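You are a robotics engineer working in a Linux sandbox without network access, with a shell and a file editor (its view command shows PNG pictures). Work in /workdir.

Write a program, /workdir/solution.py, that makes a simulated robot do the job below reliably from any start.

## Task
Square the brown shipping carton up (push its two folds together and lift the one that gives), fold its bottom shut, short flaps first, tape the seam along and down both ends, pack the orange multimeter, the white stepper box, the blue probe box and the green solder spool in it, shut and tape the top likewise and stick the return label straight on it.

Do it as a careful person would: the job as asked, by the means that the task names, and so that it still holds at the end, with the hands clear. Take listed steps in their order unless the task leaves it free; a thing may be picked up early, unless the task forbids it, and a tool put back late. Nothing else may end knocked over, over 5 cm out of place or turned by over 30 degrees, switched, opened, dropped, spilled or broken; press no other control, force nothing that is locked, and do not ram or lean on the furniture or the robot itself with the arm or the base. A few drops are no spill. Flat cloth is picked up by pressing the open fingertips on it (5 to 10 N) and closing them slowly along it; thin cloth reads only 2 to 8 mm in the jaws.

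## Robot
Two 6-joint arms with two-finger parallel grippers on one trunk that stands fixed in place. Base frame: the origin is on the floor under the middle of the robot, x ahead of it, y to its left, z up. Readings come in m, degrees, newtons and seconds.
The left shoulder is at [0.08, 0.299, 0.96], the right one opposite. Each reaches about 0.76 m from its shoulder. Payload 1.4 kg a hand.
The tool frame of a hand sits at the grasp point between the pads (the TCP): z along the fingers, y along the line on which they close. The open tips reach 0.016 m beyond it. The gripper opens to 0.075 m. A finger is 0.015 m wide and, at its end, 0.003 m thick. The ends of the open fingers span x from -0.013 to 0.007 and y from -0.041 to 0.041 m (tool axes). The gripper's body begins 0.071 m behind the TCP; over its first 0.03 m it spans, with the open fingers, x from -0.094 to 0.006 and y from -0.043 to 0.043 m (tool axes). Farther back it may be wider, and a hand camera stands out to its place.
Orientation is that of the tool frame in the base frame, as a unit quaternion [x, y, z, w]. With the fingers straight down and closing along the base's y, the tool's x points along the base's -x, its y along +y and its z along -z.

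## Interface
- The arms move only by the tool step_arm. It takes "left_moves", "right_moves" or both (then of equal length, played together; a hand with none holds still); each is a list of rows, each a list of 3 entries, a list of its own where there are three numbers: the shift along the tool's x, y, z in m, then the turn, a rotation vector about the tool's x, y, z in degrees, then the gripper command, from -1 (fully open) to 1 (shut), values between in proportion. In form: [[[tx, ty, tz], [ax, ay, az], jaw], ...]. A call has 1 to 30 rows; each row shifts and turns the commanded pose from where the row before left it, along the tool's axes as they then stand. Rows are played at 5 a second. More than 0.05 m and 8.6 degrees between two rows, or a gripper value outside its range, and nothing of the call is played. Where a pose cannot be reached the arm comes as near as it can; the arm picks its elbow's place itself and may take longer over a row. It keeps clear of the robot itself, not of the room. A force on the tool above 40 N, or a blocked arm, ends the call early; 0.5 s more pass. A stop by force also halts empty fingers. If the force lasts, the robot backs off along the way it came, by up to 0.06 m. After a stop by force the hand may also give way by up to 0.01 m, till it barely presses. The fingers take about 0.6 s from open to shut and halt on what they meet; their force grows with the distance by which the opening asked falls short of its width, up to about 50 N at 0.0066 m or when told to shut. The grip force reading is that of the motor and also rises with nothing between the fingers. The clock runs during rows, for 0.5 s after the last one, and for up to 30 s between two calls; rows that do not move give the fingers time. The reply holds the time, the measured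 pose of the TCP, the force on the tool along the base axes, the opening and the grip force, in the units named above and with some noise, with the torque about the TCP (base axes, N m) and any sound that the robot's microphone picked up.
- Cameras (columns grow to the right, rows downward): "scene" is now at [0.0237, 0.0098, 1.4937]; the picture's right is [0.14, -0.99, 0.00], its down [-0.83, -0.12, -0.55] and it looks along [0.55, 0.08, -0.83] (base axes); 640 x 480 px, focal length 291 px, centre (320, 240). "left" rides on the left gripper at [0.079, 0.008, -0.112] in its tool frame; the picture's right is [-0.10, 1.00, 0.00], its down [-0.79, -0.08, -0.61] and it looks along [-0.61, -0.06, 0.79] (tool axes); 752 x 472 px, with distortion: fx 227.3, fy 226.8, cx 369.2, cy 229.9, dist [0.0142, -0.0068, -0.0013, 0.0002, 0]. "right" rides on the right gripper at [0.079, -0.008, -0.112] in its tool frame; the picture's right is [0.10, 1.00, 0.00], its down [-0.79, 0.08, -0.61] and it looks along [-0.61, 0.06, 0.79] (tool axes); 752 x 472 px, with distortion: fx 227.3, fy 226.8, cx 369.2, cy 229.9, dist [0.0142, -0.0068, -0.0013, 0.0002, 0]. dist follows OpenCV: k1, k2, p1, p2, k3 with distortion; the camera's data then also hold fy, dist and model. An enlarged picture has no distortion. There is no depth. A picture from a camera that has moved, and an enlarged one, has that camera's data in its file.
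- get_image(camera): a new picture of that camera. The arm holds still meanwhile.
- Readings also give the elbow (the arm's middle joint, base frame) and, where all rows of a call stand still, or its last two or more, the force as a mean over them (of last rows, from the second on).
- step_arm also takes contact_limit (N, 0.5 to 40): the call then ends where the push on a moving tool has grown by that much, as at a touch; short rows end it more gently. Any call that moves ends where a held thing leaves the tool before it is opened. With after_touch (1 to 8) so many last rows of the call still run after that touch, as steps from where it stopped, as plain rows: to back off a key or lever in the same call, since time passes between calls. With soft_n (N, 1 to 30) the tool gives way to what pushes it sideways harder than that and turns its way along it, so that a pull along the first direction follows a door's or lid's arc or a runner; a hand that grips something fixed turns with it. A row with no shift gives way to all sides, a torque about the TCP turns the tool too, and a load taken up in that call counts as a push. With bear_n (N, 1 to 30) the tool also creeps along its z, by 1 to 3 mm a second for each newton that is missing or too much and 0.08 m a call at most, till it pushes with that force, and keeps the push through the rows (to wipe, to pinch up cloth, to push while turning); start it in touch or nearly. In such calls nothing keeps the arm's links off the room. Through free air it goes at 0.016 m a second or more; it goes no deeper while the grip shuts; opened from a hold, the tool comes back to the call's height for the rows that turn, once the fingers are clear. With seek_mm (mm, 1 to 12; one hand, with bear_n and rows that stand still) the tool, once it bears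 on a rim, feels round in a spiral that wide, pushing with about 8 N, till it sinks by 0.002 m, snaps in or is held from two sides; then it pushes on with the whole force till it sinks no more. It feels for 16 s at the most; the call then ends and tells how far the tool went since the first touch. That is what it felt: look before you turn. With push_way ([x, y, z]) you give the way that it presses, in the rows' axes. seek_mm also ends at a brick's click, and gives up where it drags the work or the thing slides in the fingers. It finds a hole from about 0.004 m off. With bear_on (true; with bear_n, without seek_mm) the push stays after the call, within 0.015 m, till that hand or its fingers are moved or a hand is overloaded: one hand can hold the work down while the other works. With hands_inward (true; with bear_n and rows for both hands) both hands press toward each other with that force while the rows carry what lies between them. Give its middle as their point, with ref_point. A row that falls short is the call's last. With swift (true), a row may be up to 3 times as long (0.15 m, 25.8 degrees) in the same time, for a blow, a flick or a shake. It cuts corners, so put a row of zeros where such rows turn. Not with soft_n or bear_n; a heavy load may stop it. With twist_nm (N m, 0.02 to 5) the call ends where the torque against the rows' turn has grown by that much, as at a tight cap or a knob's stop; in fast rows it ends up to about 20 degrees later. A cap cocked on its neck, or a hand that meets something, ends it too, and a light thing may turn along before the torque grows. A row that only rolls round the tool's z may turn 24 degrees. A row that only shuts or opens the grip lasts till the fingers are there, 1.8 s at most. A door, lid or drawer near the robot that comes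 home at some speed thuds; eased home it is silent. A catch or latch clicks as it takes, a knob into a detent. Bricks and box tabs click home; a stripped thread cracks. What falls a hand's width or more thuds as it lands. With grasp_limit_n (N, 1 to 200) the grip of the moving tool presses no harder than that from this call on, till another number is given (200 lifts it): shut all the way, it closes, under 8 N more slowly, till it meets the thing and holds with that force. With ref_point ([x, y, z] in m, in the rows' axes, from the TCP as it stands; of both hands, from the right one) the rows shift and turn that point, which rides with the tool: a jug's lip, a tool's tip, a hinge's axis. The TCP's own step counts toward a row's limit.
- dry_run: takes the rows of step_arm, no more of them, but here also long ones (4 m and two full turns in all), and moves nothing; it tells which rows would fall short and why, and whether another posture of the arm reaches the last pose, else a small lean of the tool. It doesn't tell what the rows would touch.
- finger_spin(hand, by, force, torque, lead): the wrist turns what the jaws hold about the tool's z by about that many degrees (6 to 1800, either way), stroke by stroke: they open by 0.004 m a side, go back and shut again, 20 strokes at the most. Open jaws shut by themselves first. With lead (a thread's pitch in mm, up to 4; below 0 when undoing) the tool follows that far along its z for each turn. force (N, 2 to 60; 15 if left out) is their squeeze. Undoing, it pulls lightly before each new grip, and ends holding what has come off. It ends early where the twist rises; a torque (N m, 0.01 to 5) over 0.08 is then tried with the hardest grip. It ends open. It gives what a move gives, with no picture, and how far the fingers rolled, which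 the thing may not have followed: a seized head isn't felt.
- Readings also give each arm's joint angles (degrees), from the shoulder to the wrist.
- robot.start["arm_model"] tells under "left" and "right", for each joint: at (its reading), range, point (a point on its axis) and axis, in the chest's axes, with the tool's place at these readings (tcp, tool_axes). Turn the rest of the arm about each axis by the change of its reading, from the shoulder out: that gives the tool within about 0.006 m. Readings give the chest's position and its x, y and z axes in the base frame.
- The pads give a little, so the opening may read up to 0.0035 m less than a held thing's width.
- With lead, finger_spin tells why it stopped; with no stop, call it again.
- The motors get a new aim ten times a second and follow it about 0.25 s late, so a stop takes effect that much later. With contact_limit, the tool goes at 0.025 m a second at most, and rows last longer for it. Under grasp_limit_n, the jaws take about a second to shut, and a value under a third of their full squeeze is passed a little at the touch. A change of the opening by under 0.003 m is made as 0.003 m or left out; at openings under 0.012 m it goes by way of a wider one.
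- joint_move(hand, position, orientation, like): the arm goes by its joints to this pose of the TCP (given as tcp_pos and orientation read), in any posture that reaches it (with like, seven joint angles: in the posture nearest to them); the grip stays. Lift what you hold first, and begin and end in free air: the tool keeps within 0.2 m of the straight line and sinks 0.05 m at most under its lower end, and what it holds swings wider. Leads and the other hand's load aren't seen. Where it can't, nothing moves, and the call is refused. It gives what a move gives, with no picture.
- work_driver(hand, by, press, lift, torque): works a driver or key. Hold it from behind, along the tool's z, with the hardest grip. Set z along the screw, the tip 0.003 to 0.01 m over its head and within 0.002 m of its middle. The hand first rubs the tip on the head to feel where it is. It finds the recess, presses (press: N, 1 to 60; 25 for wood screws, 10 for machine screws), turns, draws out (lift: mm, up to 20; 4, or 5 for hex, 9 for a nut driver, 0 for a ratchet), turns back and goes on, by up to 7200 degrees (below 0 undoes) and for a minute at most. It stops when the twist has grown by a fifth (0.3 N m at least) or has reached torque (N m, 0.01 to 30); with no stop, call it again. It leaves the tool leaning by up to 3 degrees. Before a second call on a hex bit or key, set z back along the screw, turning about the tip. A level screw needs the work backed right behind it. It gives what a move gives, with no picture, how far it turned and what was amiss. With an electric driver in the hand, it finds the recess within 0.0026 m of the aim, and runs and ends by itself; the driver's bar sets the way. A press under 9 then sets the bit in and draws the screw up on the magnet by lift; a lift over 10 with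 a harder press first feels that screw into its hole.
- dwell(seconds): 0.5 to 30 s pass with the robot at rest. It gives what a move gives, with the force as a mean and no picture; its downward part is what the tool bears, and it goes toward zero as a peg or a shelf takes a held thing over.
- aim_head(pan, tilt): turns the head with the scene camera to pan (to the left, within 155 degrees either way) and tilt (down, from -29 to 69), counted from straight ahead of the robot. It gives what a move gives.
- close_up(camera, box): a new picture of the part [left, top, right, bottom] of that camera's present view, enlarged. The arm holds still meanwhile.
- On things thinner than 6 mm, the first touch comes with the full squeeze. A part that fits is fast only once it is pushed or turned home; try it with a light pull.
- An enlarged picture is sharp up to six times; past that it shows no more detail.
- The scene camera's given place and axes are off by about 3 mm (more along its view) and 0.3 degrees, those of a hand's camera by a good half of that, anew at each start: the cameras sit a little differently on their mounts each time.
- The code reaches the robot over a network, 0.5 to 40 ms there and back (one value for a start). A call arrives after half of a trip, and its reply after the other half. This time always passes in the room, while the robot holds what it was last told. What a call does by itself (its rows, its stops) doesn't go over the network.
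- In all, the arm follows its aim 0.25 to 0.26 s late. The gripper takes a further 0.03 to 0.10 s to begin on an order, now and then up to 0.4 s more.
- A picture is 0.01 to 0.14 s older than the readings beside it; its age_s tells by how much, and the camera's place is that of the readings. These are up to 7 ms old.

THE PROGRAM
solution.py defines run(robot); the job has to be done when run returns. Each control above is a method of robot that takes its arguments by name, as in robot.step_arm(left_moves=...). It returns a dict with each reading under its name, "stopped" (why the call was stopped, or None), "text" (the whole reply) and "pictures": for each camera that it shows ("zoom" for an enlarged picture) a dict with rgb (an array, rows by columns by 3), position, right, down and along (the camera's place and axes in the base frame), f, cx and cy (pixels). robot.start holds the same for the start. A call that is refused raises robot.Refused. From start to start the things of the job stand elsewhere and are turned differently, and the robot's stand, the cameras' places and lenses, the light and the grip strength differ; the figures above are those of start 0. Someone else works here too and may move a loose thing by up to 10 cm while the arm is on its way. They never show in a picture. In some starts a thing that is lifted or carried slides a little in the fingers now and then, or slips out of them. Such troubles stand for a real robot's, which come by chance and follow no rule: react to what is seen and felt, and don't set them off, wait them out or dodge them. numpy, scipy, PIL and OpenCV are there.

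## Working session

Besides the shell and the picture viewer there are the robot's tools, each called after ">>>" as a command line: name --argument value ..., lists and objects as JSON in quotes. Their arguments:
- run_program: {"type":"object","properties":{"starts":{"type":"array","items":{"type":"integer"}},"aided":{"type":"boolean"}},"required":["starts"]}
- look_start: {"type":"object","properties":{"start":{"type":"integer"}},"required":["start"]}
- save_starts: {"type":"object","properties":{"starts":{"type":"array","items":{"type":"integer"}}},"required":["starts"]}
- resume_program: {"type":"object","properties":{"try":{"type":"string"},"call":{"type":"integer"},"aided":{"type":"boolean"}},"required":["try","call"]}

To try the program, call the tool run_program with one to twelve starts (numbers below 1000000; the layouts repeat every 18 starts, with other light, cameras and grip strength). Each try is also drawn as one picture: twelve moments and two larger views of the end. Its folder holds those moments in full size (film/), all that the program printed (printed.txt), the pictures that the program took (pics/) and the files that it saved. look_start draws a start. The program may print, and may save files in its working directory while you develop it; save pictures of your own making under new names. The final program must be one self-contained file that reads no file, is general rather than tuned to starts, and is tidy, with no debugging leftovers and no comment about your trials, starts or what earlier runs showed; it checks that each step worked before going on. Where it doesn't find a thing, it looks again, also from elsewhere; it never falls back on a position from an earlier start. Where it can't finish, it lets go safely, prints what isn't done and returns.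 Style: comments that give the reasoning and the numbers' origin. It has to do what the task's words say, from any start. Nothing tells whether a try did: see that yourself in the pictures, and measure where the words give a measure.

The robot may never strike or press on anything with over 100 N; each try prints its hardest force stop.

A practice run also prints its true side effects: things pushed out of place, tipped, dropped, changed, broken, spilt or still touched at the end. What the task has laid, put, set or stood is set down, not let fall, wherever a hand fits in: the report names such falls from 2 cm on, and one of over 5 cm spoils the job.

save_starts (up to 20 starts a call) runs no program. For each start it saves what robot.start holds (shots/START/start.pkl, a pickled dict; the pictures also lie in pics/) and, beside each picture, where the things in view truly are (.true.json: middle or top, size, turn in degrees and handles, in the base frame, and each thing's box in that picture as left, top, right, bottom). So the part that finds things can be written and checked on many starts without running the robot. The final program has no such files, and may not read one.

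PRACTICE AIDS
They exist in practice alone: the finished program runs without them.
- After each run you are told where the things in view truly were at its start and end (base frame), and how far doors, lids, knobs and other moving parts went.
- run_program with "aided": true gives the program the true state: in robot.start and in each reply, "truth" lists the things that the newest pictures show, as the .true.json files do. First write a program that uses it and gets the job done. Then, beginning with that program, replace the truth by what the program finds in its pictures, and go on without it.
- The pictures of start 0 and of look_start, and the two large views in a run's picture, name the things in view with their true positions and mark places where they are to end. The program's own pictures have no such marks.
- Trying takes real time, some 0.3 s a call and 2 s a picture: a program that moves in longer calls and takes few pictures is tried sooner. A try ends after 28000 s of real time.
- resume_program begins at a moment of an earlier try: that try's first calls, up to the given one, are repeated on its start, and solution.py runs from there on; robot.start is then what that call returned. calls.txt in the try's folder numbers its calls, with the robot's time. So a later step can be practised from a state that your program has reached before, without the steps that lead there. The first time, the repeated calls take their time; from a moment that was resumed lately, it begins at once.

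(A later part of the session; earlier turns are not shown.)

```bash
cd /workdir && wc -l src/*.py && ls
```

```text
    72 src/body.py
   104 src/calib.py
    65 src/carton.py
   166 src/devkit.py
   206 src/find.py
   128 src/flaps.py
   121 src/kin.py
    99 src/label.py
   112 src/main.py
   129 src/pack.py
   301 src/rig.py
    87 src/route.py
   322 src/shape.py
   159 src/sight.py
   185 src/tape.py
   120 src/things.py
  2376 total
b.sh
boxfit.py
build.py
crop.py
d.sh
dev.py
dry.sh
exp
fake.py
fitm.py
fitm2.py
handview.py
kin_test.py
l.sh
last.sh
lay.py
ll.sh
log.txt
match.py
mont.py
o0.txt
o1.txt
old
pd.py
pfit.py
pics
runs
sfm.py
shots
solution.py
solution_dry.py
src
src_old1
start0
stiff.py
t1.py
t10.py
t11.py
t12.py
t13.py
t14.py
t15.py
t16.py
t17.py
t18.py
t19.py
t2.py
t20.py
t21.py
t22.py
t3.py
t4.py
t5.py
t6.py
t7.py
t8.py
t9.py
tf1.py
tf2.py
tg1.py
tg2.py
tg3.py
tg4.py
tm1.py
tm2.py
tm3.py
tm4.py
tm5.py
tp1.py
tq1.py
tq2.py
truthtab.py
tt2.py
world.py
```

View /workdir/pics/m.png

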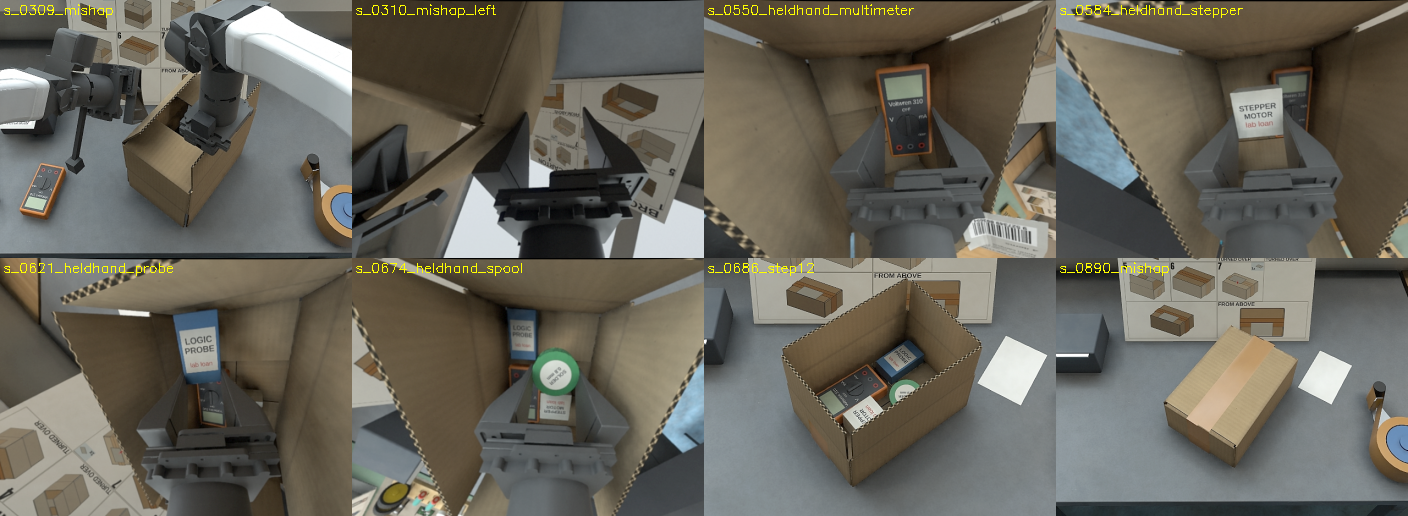

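```bash
cd /workdir && cat src/kin.py src/rig.py
```

```text
from copy import copy
from dataclasses import dataclass, replace
from functools import cache, cached_property, partial
from itertools import product

import cv2
import numpy as np
from scipy.spatial.distance import cdist
from scipy.spatial.transform import Rotation

AHEAD, LEFT, UP = np.eye(3)
SIDE = {"left": 1.0, "right": -1.0}


def vec(*values):
    return np.array(values, float)


def unit(v):
    return np.asarray(v, float) / np.linalg.norm(v)


def rot(axis, degrees):
    return cv2.Rodrigues(unit(axis) * np.radians(degrees))[0]


def rotvec(R):
    return np.degrees(Rotation.from_matrix(R).as_rotvec())


def wrap(angle, period=360.0):
    return (angle + period / 2) % period - period / 2


def pose(p=(0, 0, 0), R=None):
    T = np.eye(4)
    T[:3, 3] = p
    if R is not None:
        T[:3, :3] = R
    return T


def inv(T):
    return pose(-T[:3, :3].T @ T[:3, 3], T[:3, :3].T)


def apply(T, points):
    return np.asarray(points, float) @ T[:3, :3].T + T[:3, 3]


def shifted(T, shift):
    return pose(shift) @ T


def axes(z, x):
    """Tool axes with the fingers along z and the camera's side (+x) as near to x as may be."""
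    z = unit(z)
    x = unit(np.asarray(x, float) - z * (z @ np.asarray(x, float)))
    return np.column_stack([x, np.cross(z, x), z])


def blend(A, B, s):
    turn = Rotation.from_matrix(A[:3, :3].T @ B[:3, :3]).as_rotvec()
    return pose(A[:3, 3] + s * (B[:3, 3] - A[:3, 3]), A[:3, :3] @ Rotation.from_rotvec(turn * s).as_matrix())


# Link lengths and joint ranges, read from robot.start["arm_model"] (the same for both arms).
UPPER_ARM, FOREARM, FOREARM_RISE, WRIST_LINK, HAND, HAND_OFFSET = 0.264, 0.245, 0.060, 0.074, 0.1663, 0.044
SHOULDER_Z, YAW_AXIS_X, YAW_AXIS_Y, SHOULDER_AHEAD = 0.96, 0.06, 0.30, 0.02
JOINT_LOW = vec(-148, -88, 2, -88, 2, -118)
JOINT_HIGH = vec(173, 118, 175, 88, 178, 118)


def links(hand, q):
    """Frames of the six joints (each after its turn) and of the tool, for joint angles q."""
    s = SIDE[hand]
    steps = [((YAW_AXIS_X, s * YAW_AXIS_Y, SHOULDER_Z), (0, 0, -s), q[0]),
             ((SHOULDER_AHEAD, 0, 0), (0, 1, 0), q[1]),
             ((0, 0, UPPER_ARM), (0, 1, 0), q[2] - 90),
             ((FOREARM, 0, FOREARM_RISE), (0, 1, 0), q[3]),
             ((WRIST_LINK, 0, 0), (0, 0, s), q[4] - 90),
             ((0, 0, 0), (-s, 0, 0), q[5])]
    T, frames = np.eye(4), []
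    for offset, axis, angle in steps:
        T = T @ pose(offset, rot(axis, angle))
        frames.append(T)
    frames.append(T @ pose((HAND, 0, -HAND_OFFSET), axes((1, 0, 0), (0, 0, -1))))
    return frames


def solve_joints(hand, T):
    """Joint angles (elbow up) for a tool pose, and their least distance from a limit in degrees."""
    s = SIDE[hand]
    R = T[:3, :3]
    wrist = apply(T, (-HAND_OFFSET, 0, -HAND)) - vec(YAW_AXIS_X, s * YAW_AXIS_Y, SHOULDER_Z)
    yaw = np.degrees(np.arctan2(wrist[1], wrist[0]))
    back = rot(UP, -yaw)
    z = back @ R[:, 2]
    pitch = np.degrees(np.arctan2(-z[2], z[0]))
    pitch += 360 * (pitch < -120)
    swing = np.degrees(np.arcsin(np.clip(z[1], -1, 1)))
    x = (rot((0, 1, 0), pitch) @ rot(UP, swing)).T @ back @ R[:, 0]
    roll = np.degrees(np.arctan2(x[1], -x[2]))
    ahead = np.hypot(*wrist[:2]) - SHOULDER_AHEAD - WRIST_LINK * np.cos(np.radians(pitch))
    above = wrist[2] + WRIST_LINK * np.sin(np.radians(pitch))
    fore, reach = np.hypot(FOREARM, FOREARM_RISE), np.hypot(ahead, above)
    cos_elbow = (reach ** 2 - UPPER_ARM ** 2 - fore ** 2) / (2 * UPPER_ARM * fore)
    bend = np.arccos(np.clip(cos_elbow, -1, 1))
    q2 = np.degrees(np.arctan2(ahead, above) - np.arctan2(fore * np.sin(bend), UPPER_ARM + fore * np.cos(bend)))
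    q3 = np.degrees(bend + np.arctan2(FOREARM_RISE, FOREARM))
    q = vec(-s * yaw, q2, q3, pitch - q2 - q3 + 90, 90 + s * swing, -s * roll)
    stretch = np.degrees(bend) - 15 if cos_elbow < 1 else -15 - 1000 * (reach - UPPER_ARM - fore)
    return q, min(np.min(q - JOINT_LOW), np.min(JOINT_HIGH - q), stretch)


def joint_torques(hand, q, point, force):
    """The torque at each joint (N m) that makes the tool exert a force at a point given in the tool frame."""
    frames, s = links(hand, q), SIDE[hand]
    at = apply(frames[-1], point)
    own_axes = ((0, 0, -s), (0, 1, 0), (0, 1, 0), (0, 1, 0), (0, 0, s), (-s, 0, 0))
    return np.array([(T[:3, :3] @ axis) @ np.cross(at - T[:3, 3], force) for T, axis in zip(frames, own_axes)])
from kin import *

HANDS = ("left", "right")
OPEN, SHUT = -1.0, 1.0
MAX_OPENING = 0.075
TABLE = 0.74

# Joint friction leaves each motor this many degrees short of its command; the gears' play loses a little more.
DEAD_BAND = vec(0.5, 1.5, 1.0, 1.35, 0.9, 0.8)
SAG = vec(0, -0.25, -0.2, 0, 0, 0)
STIFFNESS = np.radians(vec(80, 80, 80, 10, 10, 10))  # N m per degree
PLAY = vec(0.2, 0.07, 0.03, 0.05, 0.08, 0.06)
TIP = vec(0, 0, 0.016)
NO_PUSH = np.zeros(3)


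def jaw_for(width):
    return float(np.clip(1 - 2 * width / MAX_OPENING, -1, 1))


class Failed(Exception):
    """A step that cannot be finished."""


def need(condition, otherwise):
    if not condition:
        raise Failed(otherwise)


class Camera:
    """A picture with its pinhole model (the lens distortion is taken out)."""

    def __init__(self, picture):
        self.rgb = np.ascontiguousarray(picture["rgb"])
        self.K = np.array([[picture["f"], 0, picture["cx"] - 0.5], [0, picture.get("fy", picture["f"]), picture["cy"] - 0.5], [0, 0, 1.0]])
        if picture.get("dist") is not None and np.any(picture["dist"]):
            self.rgb = cv2.undistort(self.rgb, self.K, np.asarray(picture["dist"], float))
        R = np.column_stack([picture["right"], picture["down"], picture["along"]])
        self.T = pose(picture["position"], Rotation.from_matrix(R).as_matrix())

    def project(self, points):
        c = apply(inv(self.T), points) @ self.K.T
        return c[..., :2] / np.maximum(c[..., 2:], 1e-6)

    def own_rays(self, pixels):
        pixels = np.asarray(pixels, float)
        rays = np.concatenate([pixels, np.ones(pixels.shape[:-1] + (1,))], -1) @ np.linalg.inv(self.K).T
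        return rays / np.linalg.norm(rays, axis=-1, keepdims=True)

    def rays(self, pixels):
        return self.own_rays(pixels) @ self.T[:3, :3].T

    def on_plane(self, pixels, point, normal=UP):
        rays = self.rays(pixels)
        return self.T[:3, 3] + rays * (((np.asarray(point) - self.T[:3, 3]) @ normal) / (rays @ normal))[..., None]

    def at_height(self, pixels, z):
        return self.on_plane(pixels, (0, 0, z))


def small_pose(x):
    """A pose from a shift (m) and a rotation vector (degrees)."""
    return pose(x[:3], Rotation.from_rotvec(np.radians(x[3:6])).as_matrix())


class Arm:
    """One arm: its errors (found by calibrate) and what it was last told."""

    def __init__(self, hand, aim):
        self.hand = hand
        self.zero, self.base, self.mount = np.zeros(6), np.zeros(3), np.eye(4)
        self.aim, self.goal, self.jaw = aim, aim, OPEN
        self.heading, self.trim = np.zeros(6), np.zeros(6)
        self.push, self.push_at, self.weight_at, self.bend = NO_PUSH, TIP, TIP, np.zeros(6)
        self.empty()

    def empty(self):
        self.held, self.grasp, self.load, self.weight = None, None, np.zeros((0, 4)), 0.0

    def hold(self, name, blocks, grasp):
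        """Note a carried thing: its blocks, and the tool's pose, both in the thing's own frame."""
        self.held, self.grasp, self.load = name, grasp, np.vstack([block.balls(grasp) for block in blocks])

    def true_pose(self, q, heading):
        return pose(self.base) @ links(self.hand, q + self.zero - PLAY * heading)[-1]

    def joints_for(self, T):
        return solve_joints(self.hand, pose(-self.base) @ T)[0] - self.zero

    def margin(self, T):
        """Degrees that the tightest joint has to spare at this true pose."""
        q, spare = solve_joints(self.hand, pose(-self.base) @ T)
        q = q - self.zero
        return min(spare + 6, np.min(q - JOINT_LOW), np.min(JOINT_HIGH - q))

    def eased(self, T):
        """The pose itself if it is in reach, or else pitched about the fingertips by as little as will do."""
        if self.margin(T) > 0:
            return T
        tip = apply(T, TIP)
        across = np.cross(UP, tip - vec(YAW_AXIS_X, SIDE[self.hand] * YAW_AXIS_Y, 0))
        pitched = (pose(tip, rot(across, angle)) @ pose(-tip) @ T for angle in sorted(range(-40, 41), key=abs))
        return next((P for P in pitched if self.margin(P) > 0), T)

    def command_for(self, T, push):
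        """The pose to command so that the tool comes to rest at T: each joint is led by its dead band."""
        T = self.eased(T)
        q = self.joints_for(T)
        change = q - self.joints_for(self.goal)
        self.heading = np.clip(self.heading + change / 0.15, -1, 1)
        self.trim = self.trim * np.exp(-np.abs(change).max() / 30)
        self.goal, self.push = T, push
        torque = joint_torques(self.hand, q, self.push_at, self.push) + joint_torques(self.hand, q, self.weight_at, self.weight * UP)
        self.bend = torque / STIFFNESS
        q = q + (DEAD_BAND + PLAY) * self.heading + SAG + self.bend + self.trim
        return links(self.hand, np.clip(q, JOINT_LOW + 0.5, JOINT_HIGH - 0.5))[-1]


class Rig:
    """The robot, moved and read in true base-frame poses."""

    def __init__(self, robot):
        self.robot, self.reply = robot, robot.start
        self.arm = {h: Arm(h, self.read(h)) for h in HANDS}
        self.head_mount, self.offset = np.eye(4), np.zeros(3)
        self.world, self.gun_home, self.heard = {}, None, ""

    def read(self, hand):
        return pose(self.reply[hand + "_tcp_pos"], Rotation.from_quat(self.reply[hand + "_orientation"]).as_matrix())

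    def joints(self, hand):
        return np.array(self.reply[hand + "_joint angles"])[[0, 1, 3, 4, 5, 6]]

    def lag(self, hand):
        return solve_joints(hand, self.arm[hand].aim)[0] - self.joints(hand)

    def at(self, hand):
        """Where the tool truly is."""
        q = solve_joints(hand, self.read(hand))[0]
        return self.arm[hand].true_pose((q + self.joints(hand)) / 2, np.tanh(2 * self.lag(hand) / DEAD_BAND))

    def goal(self, hand):
        return self.arm[hand].goal

    def miss(self, hand):
        """How far the point that does the pushing is from where it should be."""
        return apply(self.at(hand), self.arm[hand].push_at) - apply(self.goal(hand), self.arm[hand].push_at)

    def force(self, hand):
        return np.array(self.reply.get(hand + "_mean force", self.reply[hand + "_wrist_force"]))

    def width(self, hand):
        return self.reply[hand + "_width"]

    def sounds(self):
        """What was heard during the moves since this was last asked."""
        heard, self.heard = self.heard, ""
        return heard

    def is_free(self, hand):
        """It neither pinches nor presses anything."""
        arm = self.arm[hand]
        return not arm.push.any() and (arm.held or arm.jaw < SHUT or self.width(hand) < 0.001)

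    def move(self, paths, jaws=None, speed=0.03, turn=6.0, push=None, may_stop=False):
        """Move each hand straight through its poses (equally many), speed metres and turn degrees a row at most,
        while the force that it exerts changes to push."""
        paths = {h: [p] if np.ndim(p) == 2 else list(p) for h, p in paths.items()}
        for h, jaw in (jaws or {}).items():
            self.arm[h].jaw = jaw
        fine, shares = self.subdivide({h: [self.goal(h)] + paths[h] for h in paths}, speed, turn)
        aims = {}
        for h in paths:
            arm, count = self.arm[h], len(paths[h])
            wanted = np.asarray((push or {}).get(h, arm.push), float)
            pushes = np.linspace(arm.push, wanted, count + 1) if wanted.ndim == 1 else np.vstack([arm.push, wanted])
            pushes = np.column_stack([np.interp(shares, range(count + 1), part) for part in pushes.T])
            aims[h] = [arm.aim] + [arm.command_for(T, force) for T, force in zip(fine[h], pushes)]
        rows = self.subdivide(aims, 0.049, 8.4)[0]
        for first in range(0, len(next(iter(rows.values()))), 30):
            moves = {}
            for h in rows:
                arm = self.arm[h]
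                moves[h + "_moves"] = []
                for T in rows[h][first:first + 30]:
                    step, arm.aim = inv(arm.aim) @ T, T
                    moves[h + "_moves"].append([step[:3, 3].tolist(), rotvec(step[:3, :3]).tolist(), arm.jaw])
            self.reply = self.robot.step_arm(**moves)
            self.heard += self.reply["text"].partition("heard:")[2].partition("\n")[0]
            if self.reply["stopped"]:
                for h in rows:
                    self.restart(h)
                need(may_stop, self.reply["stopped"])
                return False
            for h in rows:
                if h + " hand out of reach" in self.reply["text"]:
                    self.go_to_aim(h)
        return True

    @staticmethod
    def subdivide(paths, speed, turn):
        fine, shares = {h: [] for h in paths}, []
        for k in range(1, len(next(iter(paths.values())))):
            gaps = [inv(path[k - 1]) @ path[k] for path in paths.values()]
            count = max(max(np.linalg.norm(g[:3, 3]) / speed, np.linalg.norm(rotvec(g[:3, :3])) / turn) for g in gaps)
            count = max(1, int(np.ceil(count - 1e-6)))
            for h, path in paths.items():
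                fine[h] += [blend(path[k - 1], path[k], (i + 1) / count) for i in range(count)]
            shares += [k - 1 + (i + 1) / count for i in range(count)]
        return fine, shares

    def restart(self, hand):
        """After a stop the robot goes on from where the tool stands."""
        arm = self.arm[hand]
        arm.aim = self.read(hand)
        arm.goal, arm.heading, arm.trim, arm.push = self.at(hand), np.zeros(6), np.zeros(6), np.zeros(3)

    def reach(self, paths, jaws=None, within=0.0015, **options):
        """Move as above, ease to a halt, and trim the commands until the tools stand at their goals."""
        paths = {h: [self.goal(h)] + ([p] if np.ndim(p) == 2 else list(p)) for h, p in paths.items()}
        length = max(max(np.linalg.norm(p[-1][:3, 3] - p[-2][:3, 3]) for p in paths.values()), 1e-6)
        ease = [1 - left / length for left in (0.025, 0.01, 0.003) if left < 0.8 * length] + [1, 1]
        self.move({h: p[1:-1] + [blend(p[-2], p[-1], s) for s in ease] for h, p in paths.items()}, jaws, **options)
        self.settle(*paths, within=within)

    def settle(self, *hands, within=0.0015, tries=3):
        for _ in range(tries):
            off = [h for h in hands if np.linalg.norm(self.at(h)[:3, 3] - self.goal(h)[:3, 3]) > within]
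            if not off:
                break
            for h in off:
                arm = self.arm[h]
                miss = arm.joints_for(arm.goal) - arm.joints_for(self.at(h))
                # A joint that has to go on gets its miss added; one that has to turn back first crosses its dead band.
                lag, far = self.lag(h) - SAG - arm.bend, np.abs(miss) > 0.1
                onward = lag * np.sign(miss) > 0.6 * DEAD_BAND
                change = np.where(far, np.where(onward, miss, miss + 0.9 * DEAD_BAND * np.sign(miss) - lag), 0)
                heading = np.where(far, np.sign(miss), arm.heading)
                arm.trim = np.clip(arm.trim + change - (DEAD_BAND + PLAY) * (heading - arm.heading), -3, 3)
                arm.heading = heading
            self.move({h: [self.goal(h)] * 3 for h in off})

    def swing(self, hand, T):
        """A long way through free air, by the joints."""
        arm = self.arm[hand]
        arm.trim = np.zeros(6)
        arm.aim = arm.command_for(T, np.zeros(3))
        self.go_to_aim(hand)

    def go_to_aim(self, hand):
        """Rows are relative, so one that falls short spoils all later ones until the pose is given outright."""
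        aim = self.arm[hand].aim
        try:
            self.reply = self.robot.joint_move(hand=hand, position=aim[:3, 3].tolist(), orientation=Rotation.from_matrix(aim[:3, :3]).as_quat().tolist(),
                                               like=np.insert(solve_joints(hand, aim)[0], 2, 0.0).tolist())
            trouble = self.reply["stopped"]
        except self.robot.Refused as refusal:
            trouble = str(refusal)
        if trouble:
            self.restart(hand)
            raise Failed(trouble)

    def shift_frame(self, shift):
        """Count all places from now on as this much farther along the base's axes."""
        self.offset = self.offset + shift
        for arm in self.arm.values():
            arm.base, arm.goal = arm.base + shift, pose(shift) @ arm.goal

    def press(self, pushes, rows=3, **options):
        """Stay in place and change the forces that the hands exert."""
        return self.move({h: [self.goal(h)] * rows for h in pushes}, push=pushes, **options)

    def shut(self, hand):
        """Shut the jaws (they take up to 1.1 s) and give the width of what they hold."""
        self.move({hand: [self.goal(hand)] * 6}, {hand: SHUT})
        return self.width(hand)

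    def open(self, hand, width):
        """Open the jaws; the first call may end early as the held thing leaves them."""
        for may_stop in (True, False):
            if self.move({hand: [self.goal(hand)] * 3}, {hand: jaw_for(width)}, may_stop=may_stop):
                break
        self.arm[hand].empty()

    def look(self, name, box=None):
        """A picture, or an enlarged part of it, with the camera's true pose."""
        if box is None:
            cam = Camera(self.robot.get_image(camera=name)["pictures"][name])
        else:
            cam = Camera(self.robot.close_up(camera=name, box=[int(round(v)) for v in box])["pictures"]["zoom"])
        if name == "scene":
            cam.T = pose(self.offset) @ cam.T @ self.head_mount
        else:
            cam.T = self.at(name) @ inv(self.read(name)) @ cam.T @ self.arm[name].mount
        return cam


def tool(tip, along, camera_side=(-1, 0, -1), lead=0.016):
    """The tool pose that puts the fingertips (lead beyond the TCP) at tip, pointing along."""
    R = axes(along, camera_side)
    return pose(np.asarray(tip, float) - lead * R[:, 2], R)
```

```bash
cd /workdir && cat src/body.py src/carton.py src/things.py src/route.py src/pack.py
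```

```text
from rig import *

# One finger's outline in the tool frame, measured in side views of the hand: x, z and the thickness there.
FINGER = np.array([(0.005, 0.016, 0.003), (-0.008, 0.016, 0.003), (-0.03, -0.008, 0.008), (-0.06, -0.04, 0.018), (-0.095, -0.056, 0.022),
                   (-0.095, -0.071, 0.022), (0.005, -0.071, 0.022), (0.005, -0.053, 0.022), (0.005, -0.005, 0.007), (0.005, 0.016, 0.003)])


def beads(points, radius, gap):
    """Balls (x, y, z, radius) strung along a line of points."""
    points = np.asarray(points, float)
    centres = np.vstack([np.linspace(a, b, 2 + int(np.linalg.norm(b - a) / gap)) for a, b in zip(points, points[1:])])
    return np.column_stack([centres, np.full(len(centres), radius)])


@cache
def hand_balls(hand, width):
    """The gripper as balls in the tool frame: fingers, plate, motor and camera."""
    parts = []
    for side in (1, -1):
        for out in (0, 1):
            parts.append(beads([(x, side * (width / 2 + out * thick), z) for x, z, thick in FINGER], 0.0, 0.012))
    parts.append(beads([(-0.087, -0.036, -0.079), (-0.002, -0.036, -0.079), (-0.002, 0.036, -0.079), (-0.087, 0.036, -0.079), (-0.087, -0.036, -0.079)], 0.008, 0.012))
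    parts.append(beads([(-0.044, 0, -0.1), (-0.044, 0, -0.175)], 0.033, 0.02))
    parts.append(beads([(-0.07, 0, -0.098), (-0.082, 0, -0.098)], 0.018, 0.02))
    parts.append(beads([(-0.01, 0, -0.124), (0.07, 0.008 * SIDE[hand], -0.124)], 0.005, 0.012))
    parts.append([(0.081, 0.008 * SIDE[hand], -0.121, 0.016)])
    return np.vstack(parts)


def moved_balls(T, balls):
    return np.column_stack([apply(T, balls[:, :3]), balls[:, 3]])


def arm_balls(hand, T, own):
    """The whole arm as balls in the base frame, with the tool, whose own balls are given, at T."""
    frames = links(hand, solve_joints(hand, T)[0])
    wrist_motor = apply(frames[3], [(WRIST_LINK, 0, 0.04), (WRIST_LINK, 0, 0.07)])
    elbow, wrist = frames[2][:3, 3], frames[3][:3, 3]
    return np.vstack([moved_balls(T, own), beads(wrist_motor, 0.031, 0.03), beads([apply(frames[2], (0.04, 0, FOREARM_RISE)), wrist], 0.04, 0.03),
                      beads([frames[1][:3, 3], elbow], 0.045, 0.04)])


class Block:
    """A box, its upright edges rounded if need be (as far as to a cylinder)."""

    def __init__(self, name, T, size, rounding=0.0):
        self.name, self.T, self.half, self.rounding = name, T, np.asarray(size, float) / 2, rounding
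        reach = np.abs(T[:3, :3]) @ self.half
        self.low, self.high = T[:3, 3] - reach, T[:3, 3] + reach

    @cached_property
    def corners(self):
        turn = np.radians(np.arange(0, 360, 15) + 7.5) if self.rounding else np.radians((45, 135, 225, 315))
        round_ = np.column_stack([np.cos(turn), np.sin(turn)])
        flat = np.sign(round_) * (self.half[:2] - self.rounding) + self.rounding * round_
        return apply(self.T, np.column_stack([np.tile(flat, (2, 1)), np.repeat((-self.half[2], self.half[2]), len(flat))]))

    def balls(self, T):
        """Its upright edges, as balls in the frame T."""
        return np.column_stack([apply(inv(T), self.corners), np.zeros(len(self.corners))])

    def distance(self, balls):
        d = np.abs(apply(inv(self.T), balls[:, :3])) - self.half
        flat = d[:, :2] + self.rounding
        d = np.column_stack([np.linalg.norm(np.maximum(flat, 0), axis=1) + np.minimum(flat.max(1), 0) - self.rounding, d[:, 2]])
        return np.linalg.norm(np.maximum(d, 0), axis=1) + np.minimum(d.max(1), 0) - balls[:, 3]


def clearance(balls, blocks, far=0.06):
    """The least gap between the balls and the blocks; gaps beyond far all count as that."""
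    low, high = (balls[:, :3] - balls[:, 3:]).min(0) - far, (balls[:, :3] + balls[:, 3:]).max(0) + far
    return min([far] + [block.distance(balls).min() for block in blocks if (block.high > low).all() and (block.low < high).all()])
from body import *

# The carton, measured to the middle of its card: half length, half width, wall height, flap length, card thickness.
HALF_L, HALF_W, WALL, FLAP, CARD = 0.1115, 0.0768, 0.091, 0.076, 0.0035
# The short flaps hinge one card lower than the long ones.
SHORT_DROP = 0.004
# Each wall and its flap are named by where they stand; this is the way out of the carton there.
OUT = {"far": AHEAD, "near": -AHEAD, "left": LEFT, "right": -LEFT}


@dataclass
class Carton:
    """The carton as a tube that may shear. Its frame T lies in the middle of the rim that is being worked on, with y
    along the seam and z out of that end: upwards, or towards the robot while it lies on its near wall."""
    x: float
    y: float
    yaw: float
    skew: float = 0.0  # degrees from square; below 0 the far wall stands to the right of the near one
    lying: bool = False
    under: float = 0.0  # the flaps of the other end; a flap is at 0 in line with its wall and at 90 when shut
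    far: float = 0.0
    near: float = 0.0
    left: float = 0.0
    right: float = 0.0
    colour, turns = "card", 180

    @property
    def T(self):
        if self.lying:
            height = CARD / 2 + HALF_W * np.cos(np.radians(self.skew))
            return pose((self.x, self.y, TABLE + height), rot(UP, self.yaw) @ rot(LEFT, -90)) @ pose(WALL / 2 * UP)
        return pose((self.x, self.y, TABLE + WALL + (CARD / 2 if self.under else FLAP)), rot(UP, self.yaw))

    def way(self, x=0.0, y=0.0, z=0.0):
        return self.T[:3, :3] @ vec(x, y, z)

    def flap(self, name, angle=0.0):
        """A frame in the middle of the hinge with z along the flap, in the carton's own axes where the flap is upright."""
        shear, out = rot(UP, self.skew), OUT[name]
        hinge = pose(HALF_W * shear @ out) if out[0] else pose(HALF_L * out - SHORT_DROP * UP, shear)
        return self.T @ hinge @ pose(R=rot(np.cross(out, UP), angle))

    def on_flap(self, name, angle, r, off=0.0, along=0.0):
        """The point r from the hinge, off the flap's middle plane outwards, and along the hinge from its middle."""
        return apply(self.flap(name, angle), r * UP + off * OUT[name] + along * np.abs(np.cross(UP, OUT[name])))

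    def blocks(self):
        blocks = []
        for name, out in OUT.items():
            flat = vec(CARD, 2 * HALF_L, 0) if out[0] else vec(2 * HALF_W, CARD, 0)
            drop, slots = (0.0, -0.009 * LEFT) if out[0] else (SHORT_DROP, -0.009 * AHEAD)
            lower_hinge = self.flap(name) @ pose((2 * drop - WALL) * UP, rot(np.cross(out, UP), 180 - self.under))
            blocks += [Block(name + " wall", self.flap(name) @ pose((drop - WALL / 2) * UP), flat + (WALL - 2 * drop) * UP),
                       Block(name + " flap", self.flap(name, getattr(self, name)) @ pose(FLAP / 2 * UP), flat + slots + FLAP * UP),
                       Block(name + " lower flap", lower_hinge @ pose(FLAP / 2 * UP), flat + slots + FLAP * UP)]
        return blocks

    def marks(self):
        return [(block, 1) for block in self.blocks()]


def leaning(frame, tip, toward_y, toward_x=0.0, roll=0.0, own=TIP):
    """A hand over tip (a base-frame point) with its jaws along the frame's x and its camera towards y, then rolled and leant."""
    R = frame[:3, :3] @ rot(LEFT, toward_x) @ rot(AHEAD, -toward_y) @ axes(-UP, LEFT) @ rot(UP, roll)
    return pose(np.asarray(tip, float) - R @ own, R)
from carton import *

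# Sizes in m, measured on the things: the first is the one that the jaws span.
ITEMS = {"multimeter": (0.056, 0.11, 0.031), "stepper box": (0.052, 0.052, 0.038), "probe box": (0.04, 0.07, 0.024), "spool": (0.052, 0.052, 0.028)}
LABEL_LENGTH, LABEL_WIDTH, FEEDER_HEIGHT = 0.114, 0.076, 0.075
# The tape gun's frame is in the middle of its handle: x towards the roller, z along the roller's axis.
HANDLE_WIDTH, ROLLER, ROLLER_RADIUS = 0.022, vec(0.229, -0.033, 0), 0.012
ROLL, ROLL_RADIUS = vec(0.123, 0.027, 0), 0.054


def patch(T, height, length, width, rounding=0.0):
    return Block("patch", T @ pose(height * UP), (length, width, 0), rounding)


class Fixed:
    def __init__(self, *blocks):
        self.parts = list(blocks)

    def blocks(self):
        return self.parts


@dataclass
class Loose:
    """A thing that lies on the table. Its marks, painted in their order, show where it has its colour (1) or not (0)."""
    x: float
    y: float
    yaw: float
    height = 0.0

    @property
    def T(self):
        return pose((self.x, self.y, TABLE + self.height), rot(UP, self.yaw))


@dataclass
class Item(Loose):
    name: str = ""
    size: tuple = ()

    def blocks(self):
        return [Block(self.name, self.T @ pose(self.size[2] / 2 * UP), self.size, self.size[0] / 2 * (self.name == "spool"))]

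    @property
    def colour(self):
        return {"multimeter": "orange", "stepper box": "white", "probe box": "blue", "spool": "green"}[self.name]

    @property
    def turns(self):
        """It looks the same when turned by this much."""
        return {"multimeter": 180, "stepper box": 90, "probe box": 180, "spool": 0}[self.name]

    def marks(self):
        T, (length, width, height) = self.T, self.size
        if self.name == "multimeter":
            return [(Block("case", T @ pose(0.0135 * UP), (length, width, 0.023), 0.005), 1), (patch(T, 0.027, 0.047, 0.101), 0)]
        if self.name == "probe box":
            return [(self.blocks()[0], 1), (patch(T, height, 0.034, 0.042), 0)]
        if self.name == "spool":
            return [(patch(T, 0.002, length, width, length / 2), 1), (Block("wire", T @ pose(height / 2 * UP), (0.045, 0.045, 0.024), 0.0225), 0),
                    (patch(T, height, length, width, length / 2), 1), (patch(T, height, 0.034, 0.034, 0.017), 0)]
        return [(patch(T, height, length, width), 1)]


class Feeder(Loose):
    """Its frame is in the middle of the label, with x away from the end that juts out."""
    height, colour, turns = FEEDER_HEIGHT, "white", 180

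    def marks(self):
        return [(patch(self.T, 0, LABEL_LENGTH, LABEL_WIDTH), 1)]

    def blocks(self):
        return [Block("label", self.T, (LABEL_LENGTH, LABEL_WIDTH, 0.001)),
                Block("feeder", self.T @ pose((0.026, 0, -FEEDER_HEIGHT / 2)), (0.118, 0.12, FEEDER_HEIGHT), 0.006)]


def gun_blocks(T):
    return [Block("roll", T @ pose(ROLL), (2 * ROLL_RADIUS, 2 * ROLL_RADIUS, 0.054), ROLL_RADIUS),
            Block("handle", T, (0.125, HANDLE_WIDTH, 0.028)), Block("head", T @ pose((0.21, -0.02, 0)), (0.07, 0.05, 0.056))]


def gun_marks(T):
    roll, handle, _ = gun_blocks(T)
    return [(handle, 1), (roll, 0), (patch(roll.T, 0.025, 0.073, 0.073, 0.0365), 1)]


class Gun(Loose):
    """It lies on the flat of its roll."""
    height, colour, turns = 0.031, "blue", 360

    def marks(self):
        return gun_marks(self.T)

    def blocks(self):
        return gun_blocks(self.T)


class Leaflet(Loose):
    """A board that leans back by 28 degrees; its frame is in the middle of its foot."""
    colour, turns = "foot", 360

    def blocks(self):
        return [Block("leaflet", self.T @ pose(R=rot(LEFT, 28)) @ pose((0.002, 0, 0.15)), (0.004, 0.42, 0.3)), Block("prop", self.T @ pose((0.1, 0, 0.01)), (0.19, 0.42, 0.02))]

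    def marks(self):
        return [(patch(self.T, 0, 0.012, 0.42), 1)]


def apart(thing, blocks):
    """The gap between a thing and the nearest of the blocks, from the corners of either."""
    def corners(blocks):
        return np.pad(np.vstack([block.corners for block in blocks]), ((0, 0), (0, 1)))

    own = thing.blocks()
    return min(clearance(corners(own), blocks), clearance(corners(blocks), own))


def on_top(world, *skip):
    """The blocks of all that stands on the table."""
    return [block for name, thing in world.items() if name not in ("table", "trunk") + skip for block in thing.blocks()]
from things import *


def other(hand):
    return "left" if hand == "right" else "right"


class Room:
    """What one arm, and the thing in its hand, has to keep clear of just now."""

    def __init__(self, rig, hand, width=None, skip=()):
        self.hand, self.arm = hand, rig.arm[hand]
        self.own = np.vstack([hand_balls(hand, rig.width(hand) if width is None else width), self.arm.load])
        self.blocks = [block for name, thing in rig.world.items() if name not in skip for block in thing.blocks()]
        second = other(hand)
        self.second = arm_balls(second, rig.goal(second), np.vstack([hand_balls(second, rig.width(second)), rig.arm[second].load]))

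    def gap(self, T):
        balls = arm_balls(self.hand, T, self.own)
        apart = cdist(balls[:, :3], self.second[:, :3]) - balls[:, 3:] - self.second[:, 3]
        return min(clearance(balls, self.blocks), apart.min())


def joint_path(arm, postures):
    """Tool poses along straight lines in joint space, about 0.025 m or 5 degrees apart."""
    path = []
    for a, b in zip(postures, postures[1:]):
        count = 1 + int(np.max(np.abs(b - a) / (3, 3, 3, 5, 5, 6)))
        path += [arm.true_pose(q, 0) for q in np.linspace(a, b, count + 1)[1:]]
    return path


def travel(rig, hand, T, jaw=None, speed=0.045, wanted=0.035):
    """A long way through free air. Tipping the whole arm back about its shoulder lifts the hand over what is in the
    way, and drawing the elbow in takes it round; both are used as little as will do."""
    arm = rig.arm[hand]
    T = arm.eased(T)
    need(arm.margin(T) > -2, "a pose is out of the %s arm's reach" % hand)
    room = Room(rig, hand)
    start, end = arm.joints_for(arm.goal), arm.joints_for(T)
    ends = room.gap(arm.goal), room.gap(T)
    best = (-np.inf, None)
    for first, last, drawn_in in sorted(product((0, 8, 18, 30), (0, 8, 18, 30), (0, 30)), key=sum):
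        vias = [np.clip(q + vec(0, -back - drawn_in, drawn_in, 0, 0, 0), JOINT_LOW + 3, JOINT_HIGH - 3) for q, back in ((start, first), (end, last))]
        path = joint_path(arm, [start, *vias, end])
        score = np.inf
        for P in path:
            # Near either end the gap need only grow with the distance from that end.
            due = min(wanted, *(gap - 0.003 + 0.3 * np.linalg.norm(P[:3, 3] - E[:3, 3]) for gap, E in zip(ends, (arm.goal, T))))
            score = min(score, room.gap(P) - due)
            if score < best[0]:
                break
        if score > best[0]:
            best = (score, path)
        if score >= 0:
            break
    need(best[0] > -0.02, "the %s arm finds no free way" % hand)
    rig.move({hand: best[1]}, None if jaw is None else {hand: jaw}, speed=speed, turn=speed * 180, push={hand: NO_PUSH})


def parked(hand):
    """High and to the side, out of the head camera's view of the table."""
    return pose((0.24, SIDE[hand] * 0.56, 1.06), axes((0.3, SIDE[hand] * 0.3, -1), (-1, 0, 0)))


def park(rig, *hands):
    for hand in hands:
        if not np.allclose(rig.goal(hand), parked(hand), atol=0.01):
            travel(rig, hand, parked(hand))


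def best_way(rig, ways, width=0.0, skip=(), enough=(12, 0.012)):
    """Of the ways (cost, hand, poses, result), the one that best keeps the joints off their limits and the arm off
    other things: a degree or a millimetre short of enough counts as one unit of cost. None if there is none."""
    rooms = {hand: Room(rig, hand, width, skip) for hand in HANDS}
    best = (np.inf, None)
    for cost, hand, poses, result in sorted(ways, key=lambda way: way[0]):
        if cost >= best[0]:
            break
        margin = min(rig.arm[hand].margin(T) for T in poses)
        cost += max(0, enough[0] - margin)
        if margin > 0 and cost < best[0]:
            gap = min(rooms[hand].gap(T) for T in poses)
            cost += 1000 * max(0, enough[1] - gap)
            if gap > 0.002 and cost < best[0]:
                best = (cost, result)
    return best[1]
from tape import *

# Each item's place on the carton's floor (x, y), the sideways lean that keeps the hand off the flaps there, and the
# height from which it is let go so that the jaws have room to open.
SPOTS = {"multimeter": (0.034, 0.038, 20, 0.011), "stepper box": (-0.02, 0.04, -2, 0.01), "probe box": (0.036, -0.062, 18, 0.013), "spool": (-0.018, -0.042, 0, 0.012)}
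# The hand fits into the carton only if it holds the item leaning away from its camera by about this much.
PACKING_LEANS = (-14, -12, -17)
GRASP_DEPTH = 0.014
# The probe box is taken this far from its middle so that it can reach the carton's end.
OFF_MIDDLE = {"probe box": 0.018}


def item_grasp(item, how):
    turn, lean, side, off_middle = how
    frame = item.T @ pose(R=rot(UP, turn))
    return leaning(frame, apply(frame, (0, -off_middle, item.size[2] - GRASP_DEPTH)), lean, side)


def packing_grasps(item):
    turns = range(0, 360, item.turns or 20)
    return list(product(turns, PACKING_LEANS, (0,), (OFF_MIDDLE.get(item.name, 0),)))


def opening_for(item):
    return min(MAX_OPENING, item.size[0] + 0.02)


def take_item(rig, hand, name):
    """Pick the item up, with a grasp fit for packing if there is one, and tell the grasp."""
    def best_of(item, grasps):
        ways = [(0.1 * abs(how[1] - grasps[0][1]) + 0.5 * abs(how[2]) + 100 * abs(how[3]), hand, [shifted(item_grasp(item, how), up * UP) for up in (0, 0.05)], how)
                for how in grasps]
        return best_way(rig, ways, opening_for(item), skip=(name, "table"))

    def choose(item):
        spare = 0.25 * item.size[1] * bool(item.turns)
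        how = best_of(item, packing_grasps(item)) or best_of(item, list(product(range(0, 360, item.turns or 20), (0, 10, 20, 30), (0, -8, 8, -15, 15), {0, spare, -spare})))
        need(how, "the %s cannot be reached" % name)
        return how

    item, how = go_down_on(rig, hand, name, choose, item_grasp, opening_for(rig.world[name]))
    T = item_grasp(item, how)
    need(abs(rig.shut(hand) - item.size[0]) < 0.005, "the %s hand has missed the %s" % (hand, name))
    rig.arm[hand].hold(name, item.blocks(), T)
    rig.carried = item, how
    del rig.world[name]
    rig.move({hand: shifted(T, 0.05 * UP)}, speed=0.015)
    return item, how


def still_held(rig, hand, item):
    need(abs(rig.width(hand) - item.size[0]) < 0.005, "the %s has slipped out" % item.name)


def lay_ready(rig, hand, item, how):
    """Set the item down where it can be taken again with a grasp that is fit for packing."""
    ways, others = [], on_top(rig.world)
    for x, y, yaw in product(np.arange(0.3, 0.51, 0.025), np.arange(0.17, 0.46, 0.035), range(0, 360, 30)):
        moved = replace(item, x=x, y=SIDE[hand] * y, yaw=yaw)
        poses = [shifted(item_grasp(moved, grasp), up * UP) for grasp in (how, how[:1] + packing_grasps(item)[0][1:]) for up in (0, 0.06)]
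        if on_table(rig, moved.x, moved.y, 0.04) and min(rig.arm[hand].margin(T) for T in poses) > 3 and apart(moved, others) > 0.02:
            ways.append((20 * np.hypot(moved.x - item.x, moved.y - item.y), hand, poses, moved))
    moved = best_way(rig, ways, opening_for(item), skip=("table",))
    need(moved, "there is no place to take the %s anew" % item.name)
    T = item_grasp(moved, how)
    travel(rig, hand, shifted(T, 0.05 * UP), speed=0.03)
    still_held(rig, hand, item)
    rig.reach({hand: shifted(T, 0.002 * UP)}, speed=0.015)
    rig.open(hand, item.size[0] + 0.012)
    rig.world[item.name] = moved
    rig.move({hand: shifted(T, 0.06 * UP)})


def way_in(box, item, lean):
    """From high over the carton to the item's place. The hand is longer than the carton is wide and its plate is
    as wide, so it comes in lengthwise, leaning towards the robot at first to stay within the arm's reach."""
    x, y, side, drop = SPOTS[item.name]
    end = np.sign(y)
    y -= end * OFF_MIDDLE.get(item.name, 0)
    z, over = 2 * CARD + item.size[2] - GRASP_DEPTH + drop, end * min(abs(y), 0.045)
    stations = ((0.02, over, 0.235, 32), (0.02, over, 0.18, 24), (0.015, over, 0.135, max(side, 14)), (0.7 * x, y, 0.085, side + 3), (x, y, z + 0.025, side), (x, y, z, side))
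    return [leaning(box.T @ pose(R=rot(UP, 90 - 90 * end)), apply(box.T, (x, y, z - WALL)), lean, -end * side) for x, y, z, side in stations]


def set_down(rig, hand, item, above, place, aside):
    """Lower the item and let it go. If it lands on a neighbour, it is tried a little further aside."""
    for shift in (0.0, 0.005, 0.01):
        rig.reach({hand: shifted(above, shift * aside)}, speed=0.01, turn=4)
        rig.move({hand: [shifted(place, shift * aside)] * 3}, speed=0.006)
        if rig.miss(hand)[2] < 0.009:
            break
    still_held(rig, hand, item)
    for extra in (0.01, 0.02):
        rig.open(hand, min(MAX_OPENING, item.size[0] + extra))
        rig.move({hand: shifted(above, shift * aside)}, speed=0.008)
        # A tilted item may stick between the open jaws.
        if rig.shut(hand) < 0.005:
            return
        rig.move({hand: shifted(place, shift * aside + 0.008 * UP)}, speed=0.006)
    raise Failed("the %s sticks in the hand" % item.name)


def turn_open_carton(rig, place):
    box = see_carton(rig)
    if abs(box.yaw - place["yaw"]) > 6 or np.hypot(box.x - place["x"], box.y - place["y"]) > 0.015:
        pinch(rig, "left", lambda box: leaning(box.T, box.on_flap("near", 0, 0.048), 20), (0, 0, 0.06))
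        slide(rig, "left", place)
        let_go(rig, "left", 0.06 * UP)
        park(rig, "left")
        see_carton(rig)


def pack(rig, name):
    hand = "left" if find(rig, name).y > 0 else "right"
    # The carton's length has to lie across the arm for the wrist to turn either way in it.
    turn_open_carton(rig, work_place(rig, -0.005, 0.015, -37.0 * SIDE[hand]))
    item, how = take_item(rig, hand, name)
    if how not in packing_grasps(item):
        lay_ready(rig, hand, item, how)
        item, how = take_item(rig, hand, name)
        need(how in packing_grasps(item), "the %s cannot be held as the carton needs it" % name)
    box = hover(rig, lambda box: {hand: (way_in(box, item, how[1])[0], 0.0)})
    path = way_in(box, item, how[1])
    still_held(rig, hand, item)
    rig.reach({hand: path[1]}, speed=0.015)
    rig.move({hand: path[2:4]}, speed=0.012, turn=4)
    set_down(rig, hand, item, *path[4:], box.way(x=np.sign(SPOTS[name][0])))
    rig.move({hand: path[-3::-1]}, speed=0.015, turn=5)
    park(rig, hand)
```

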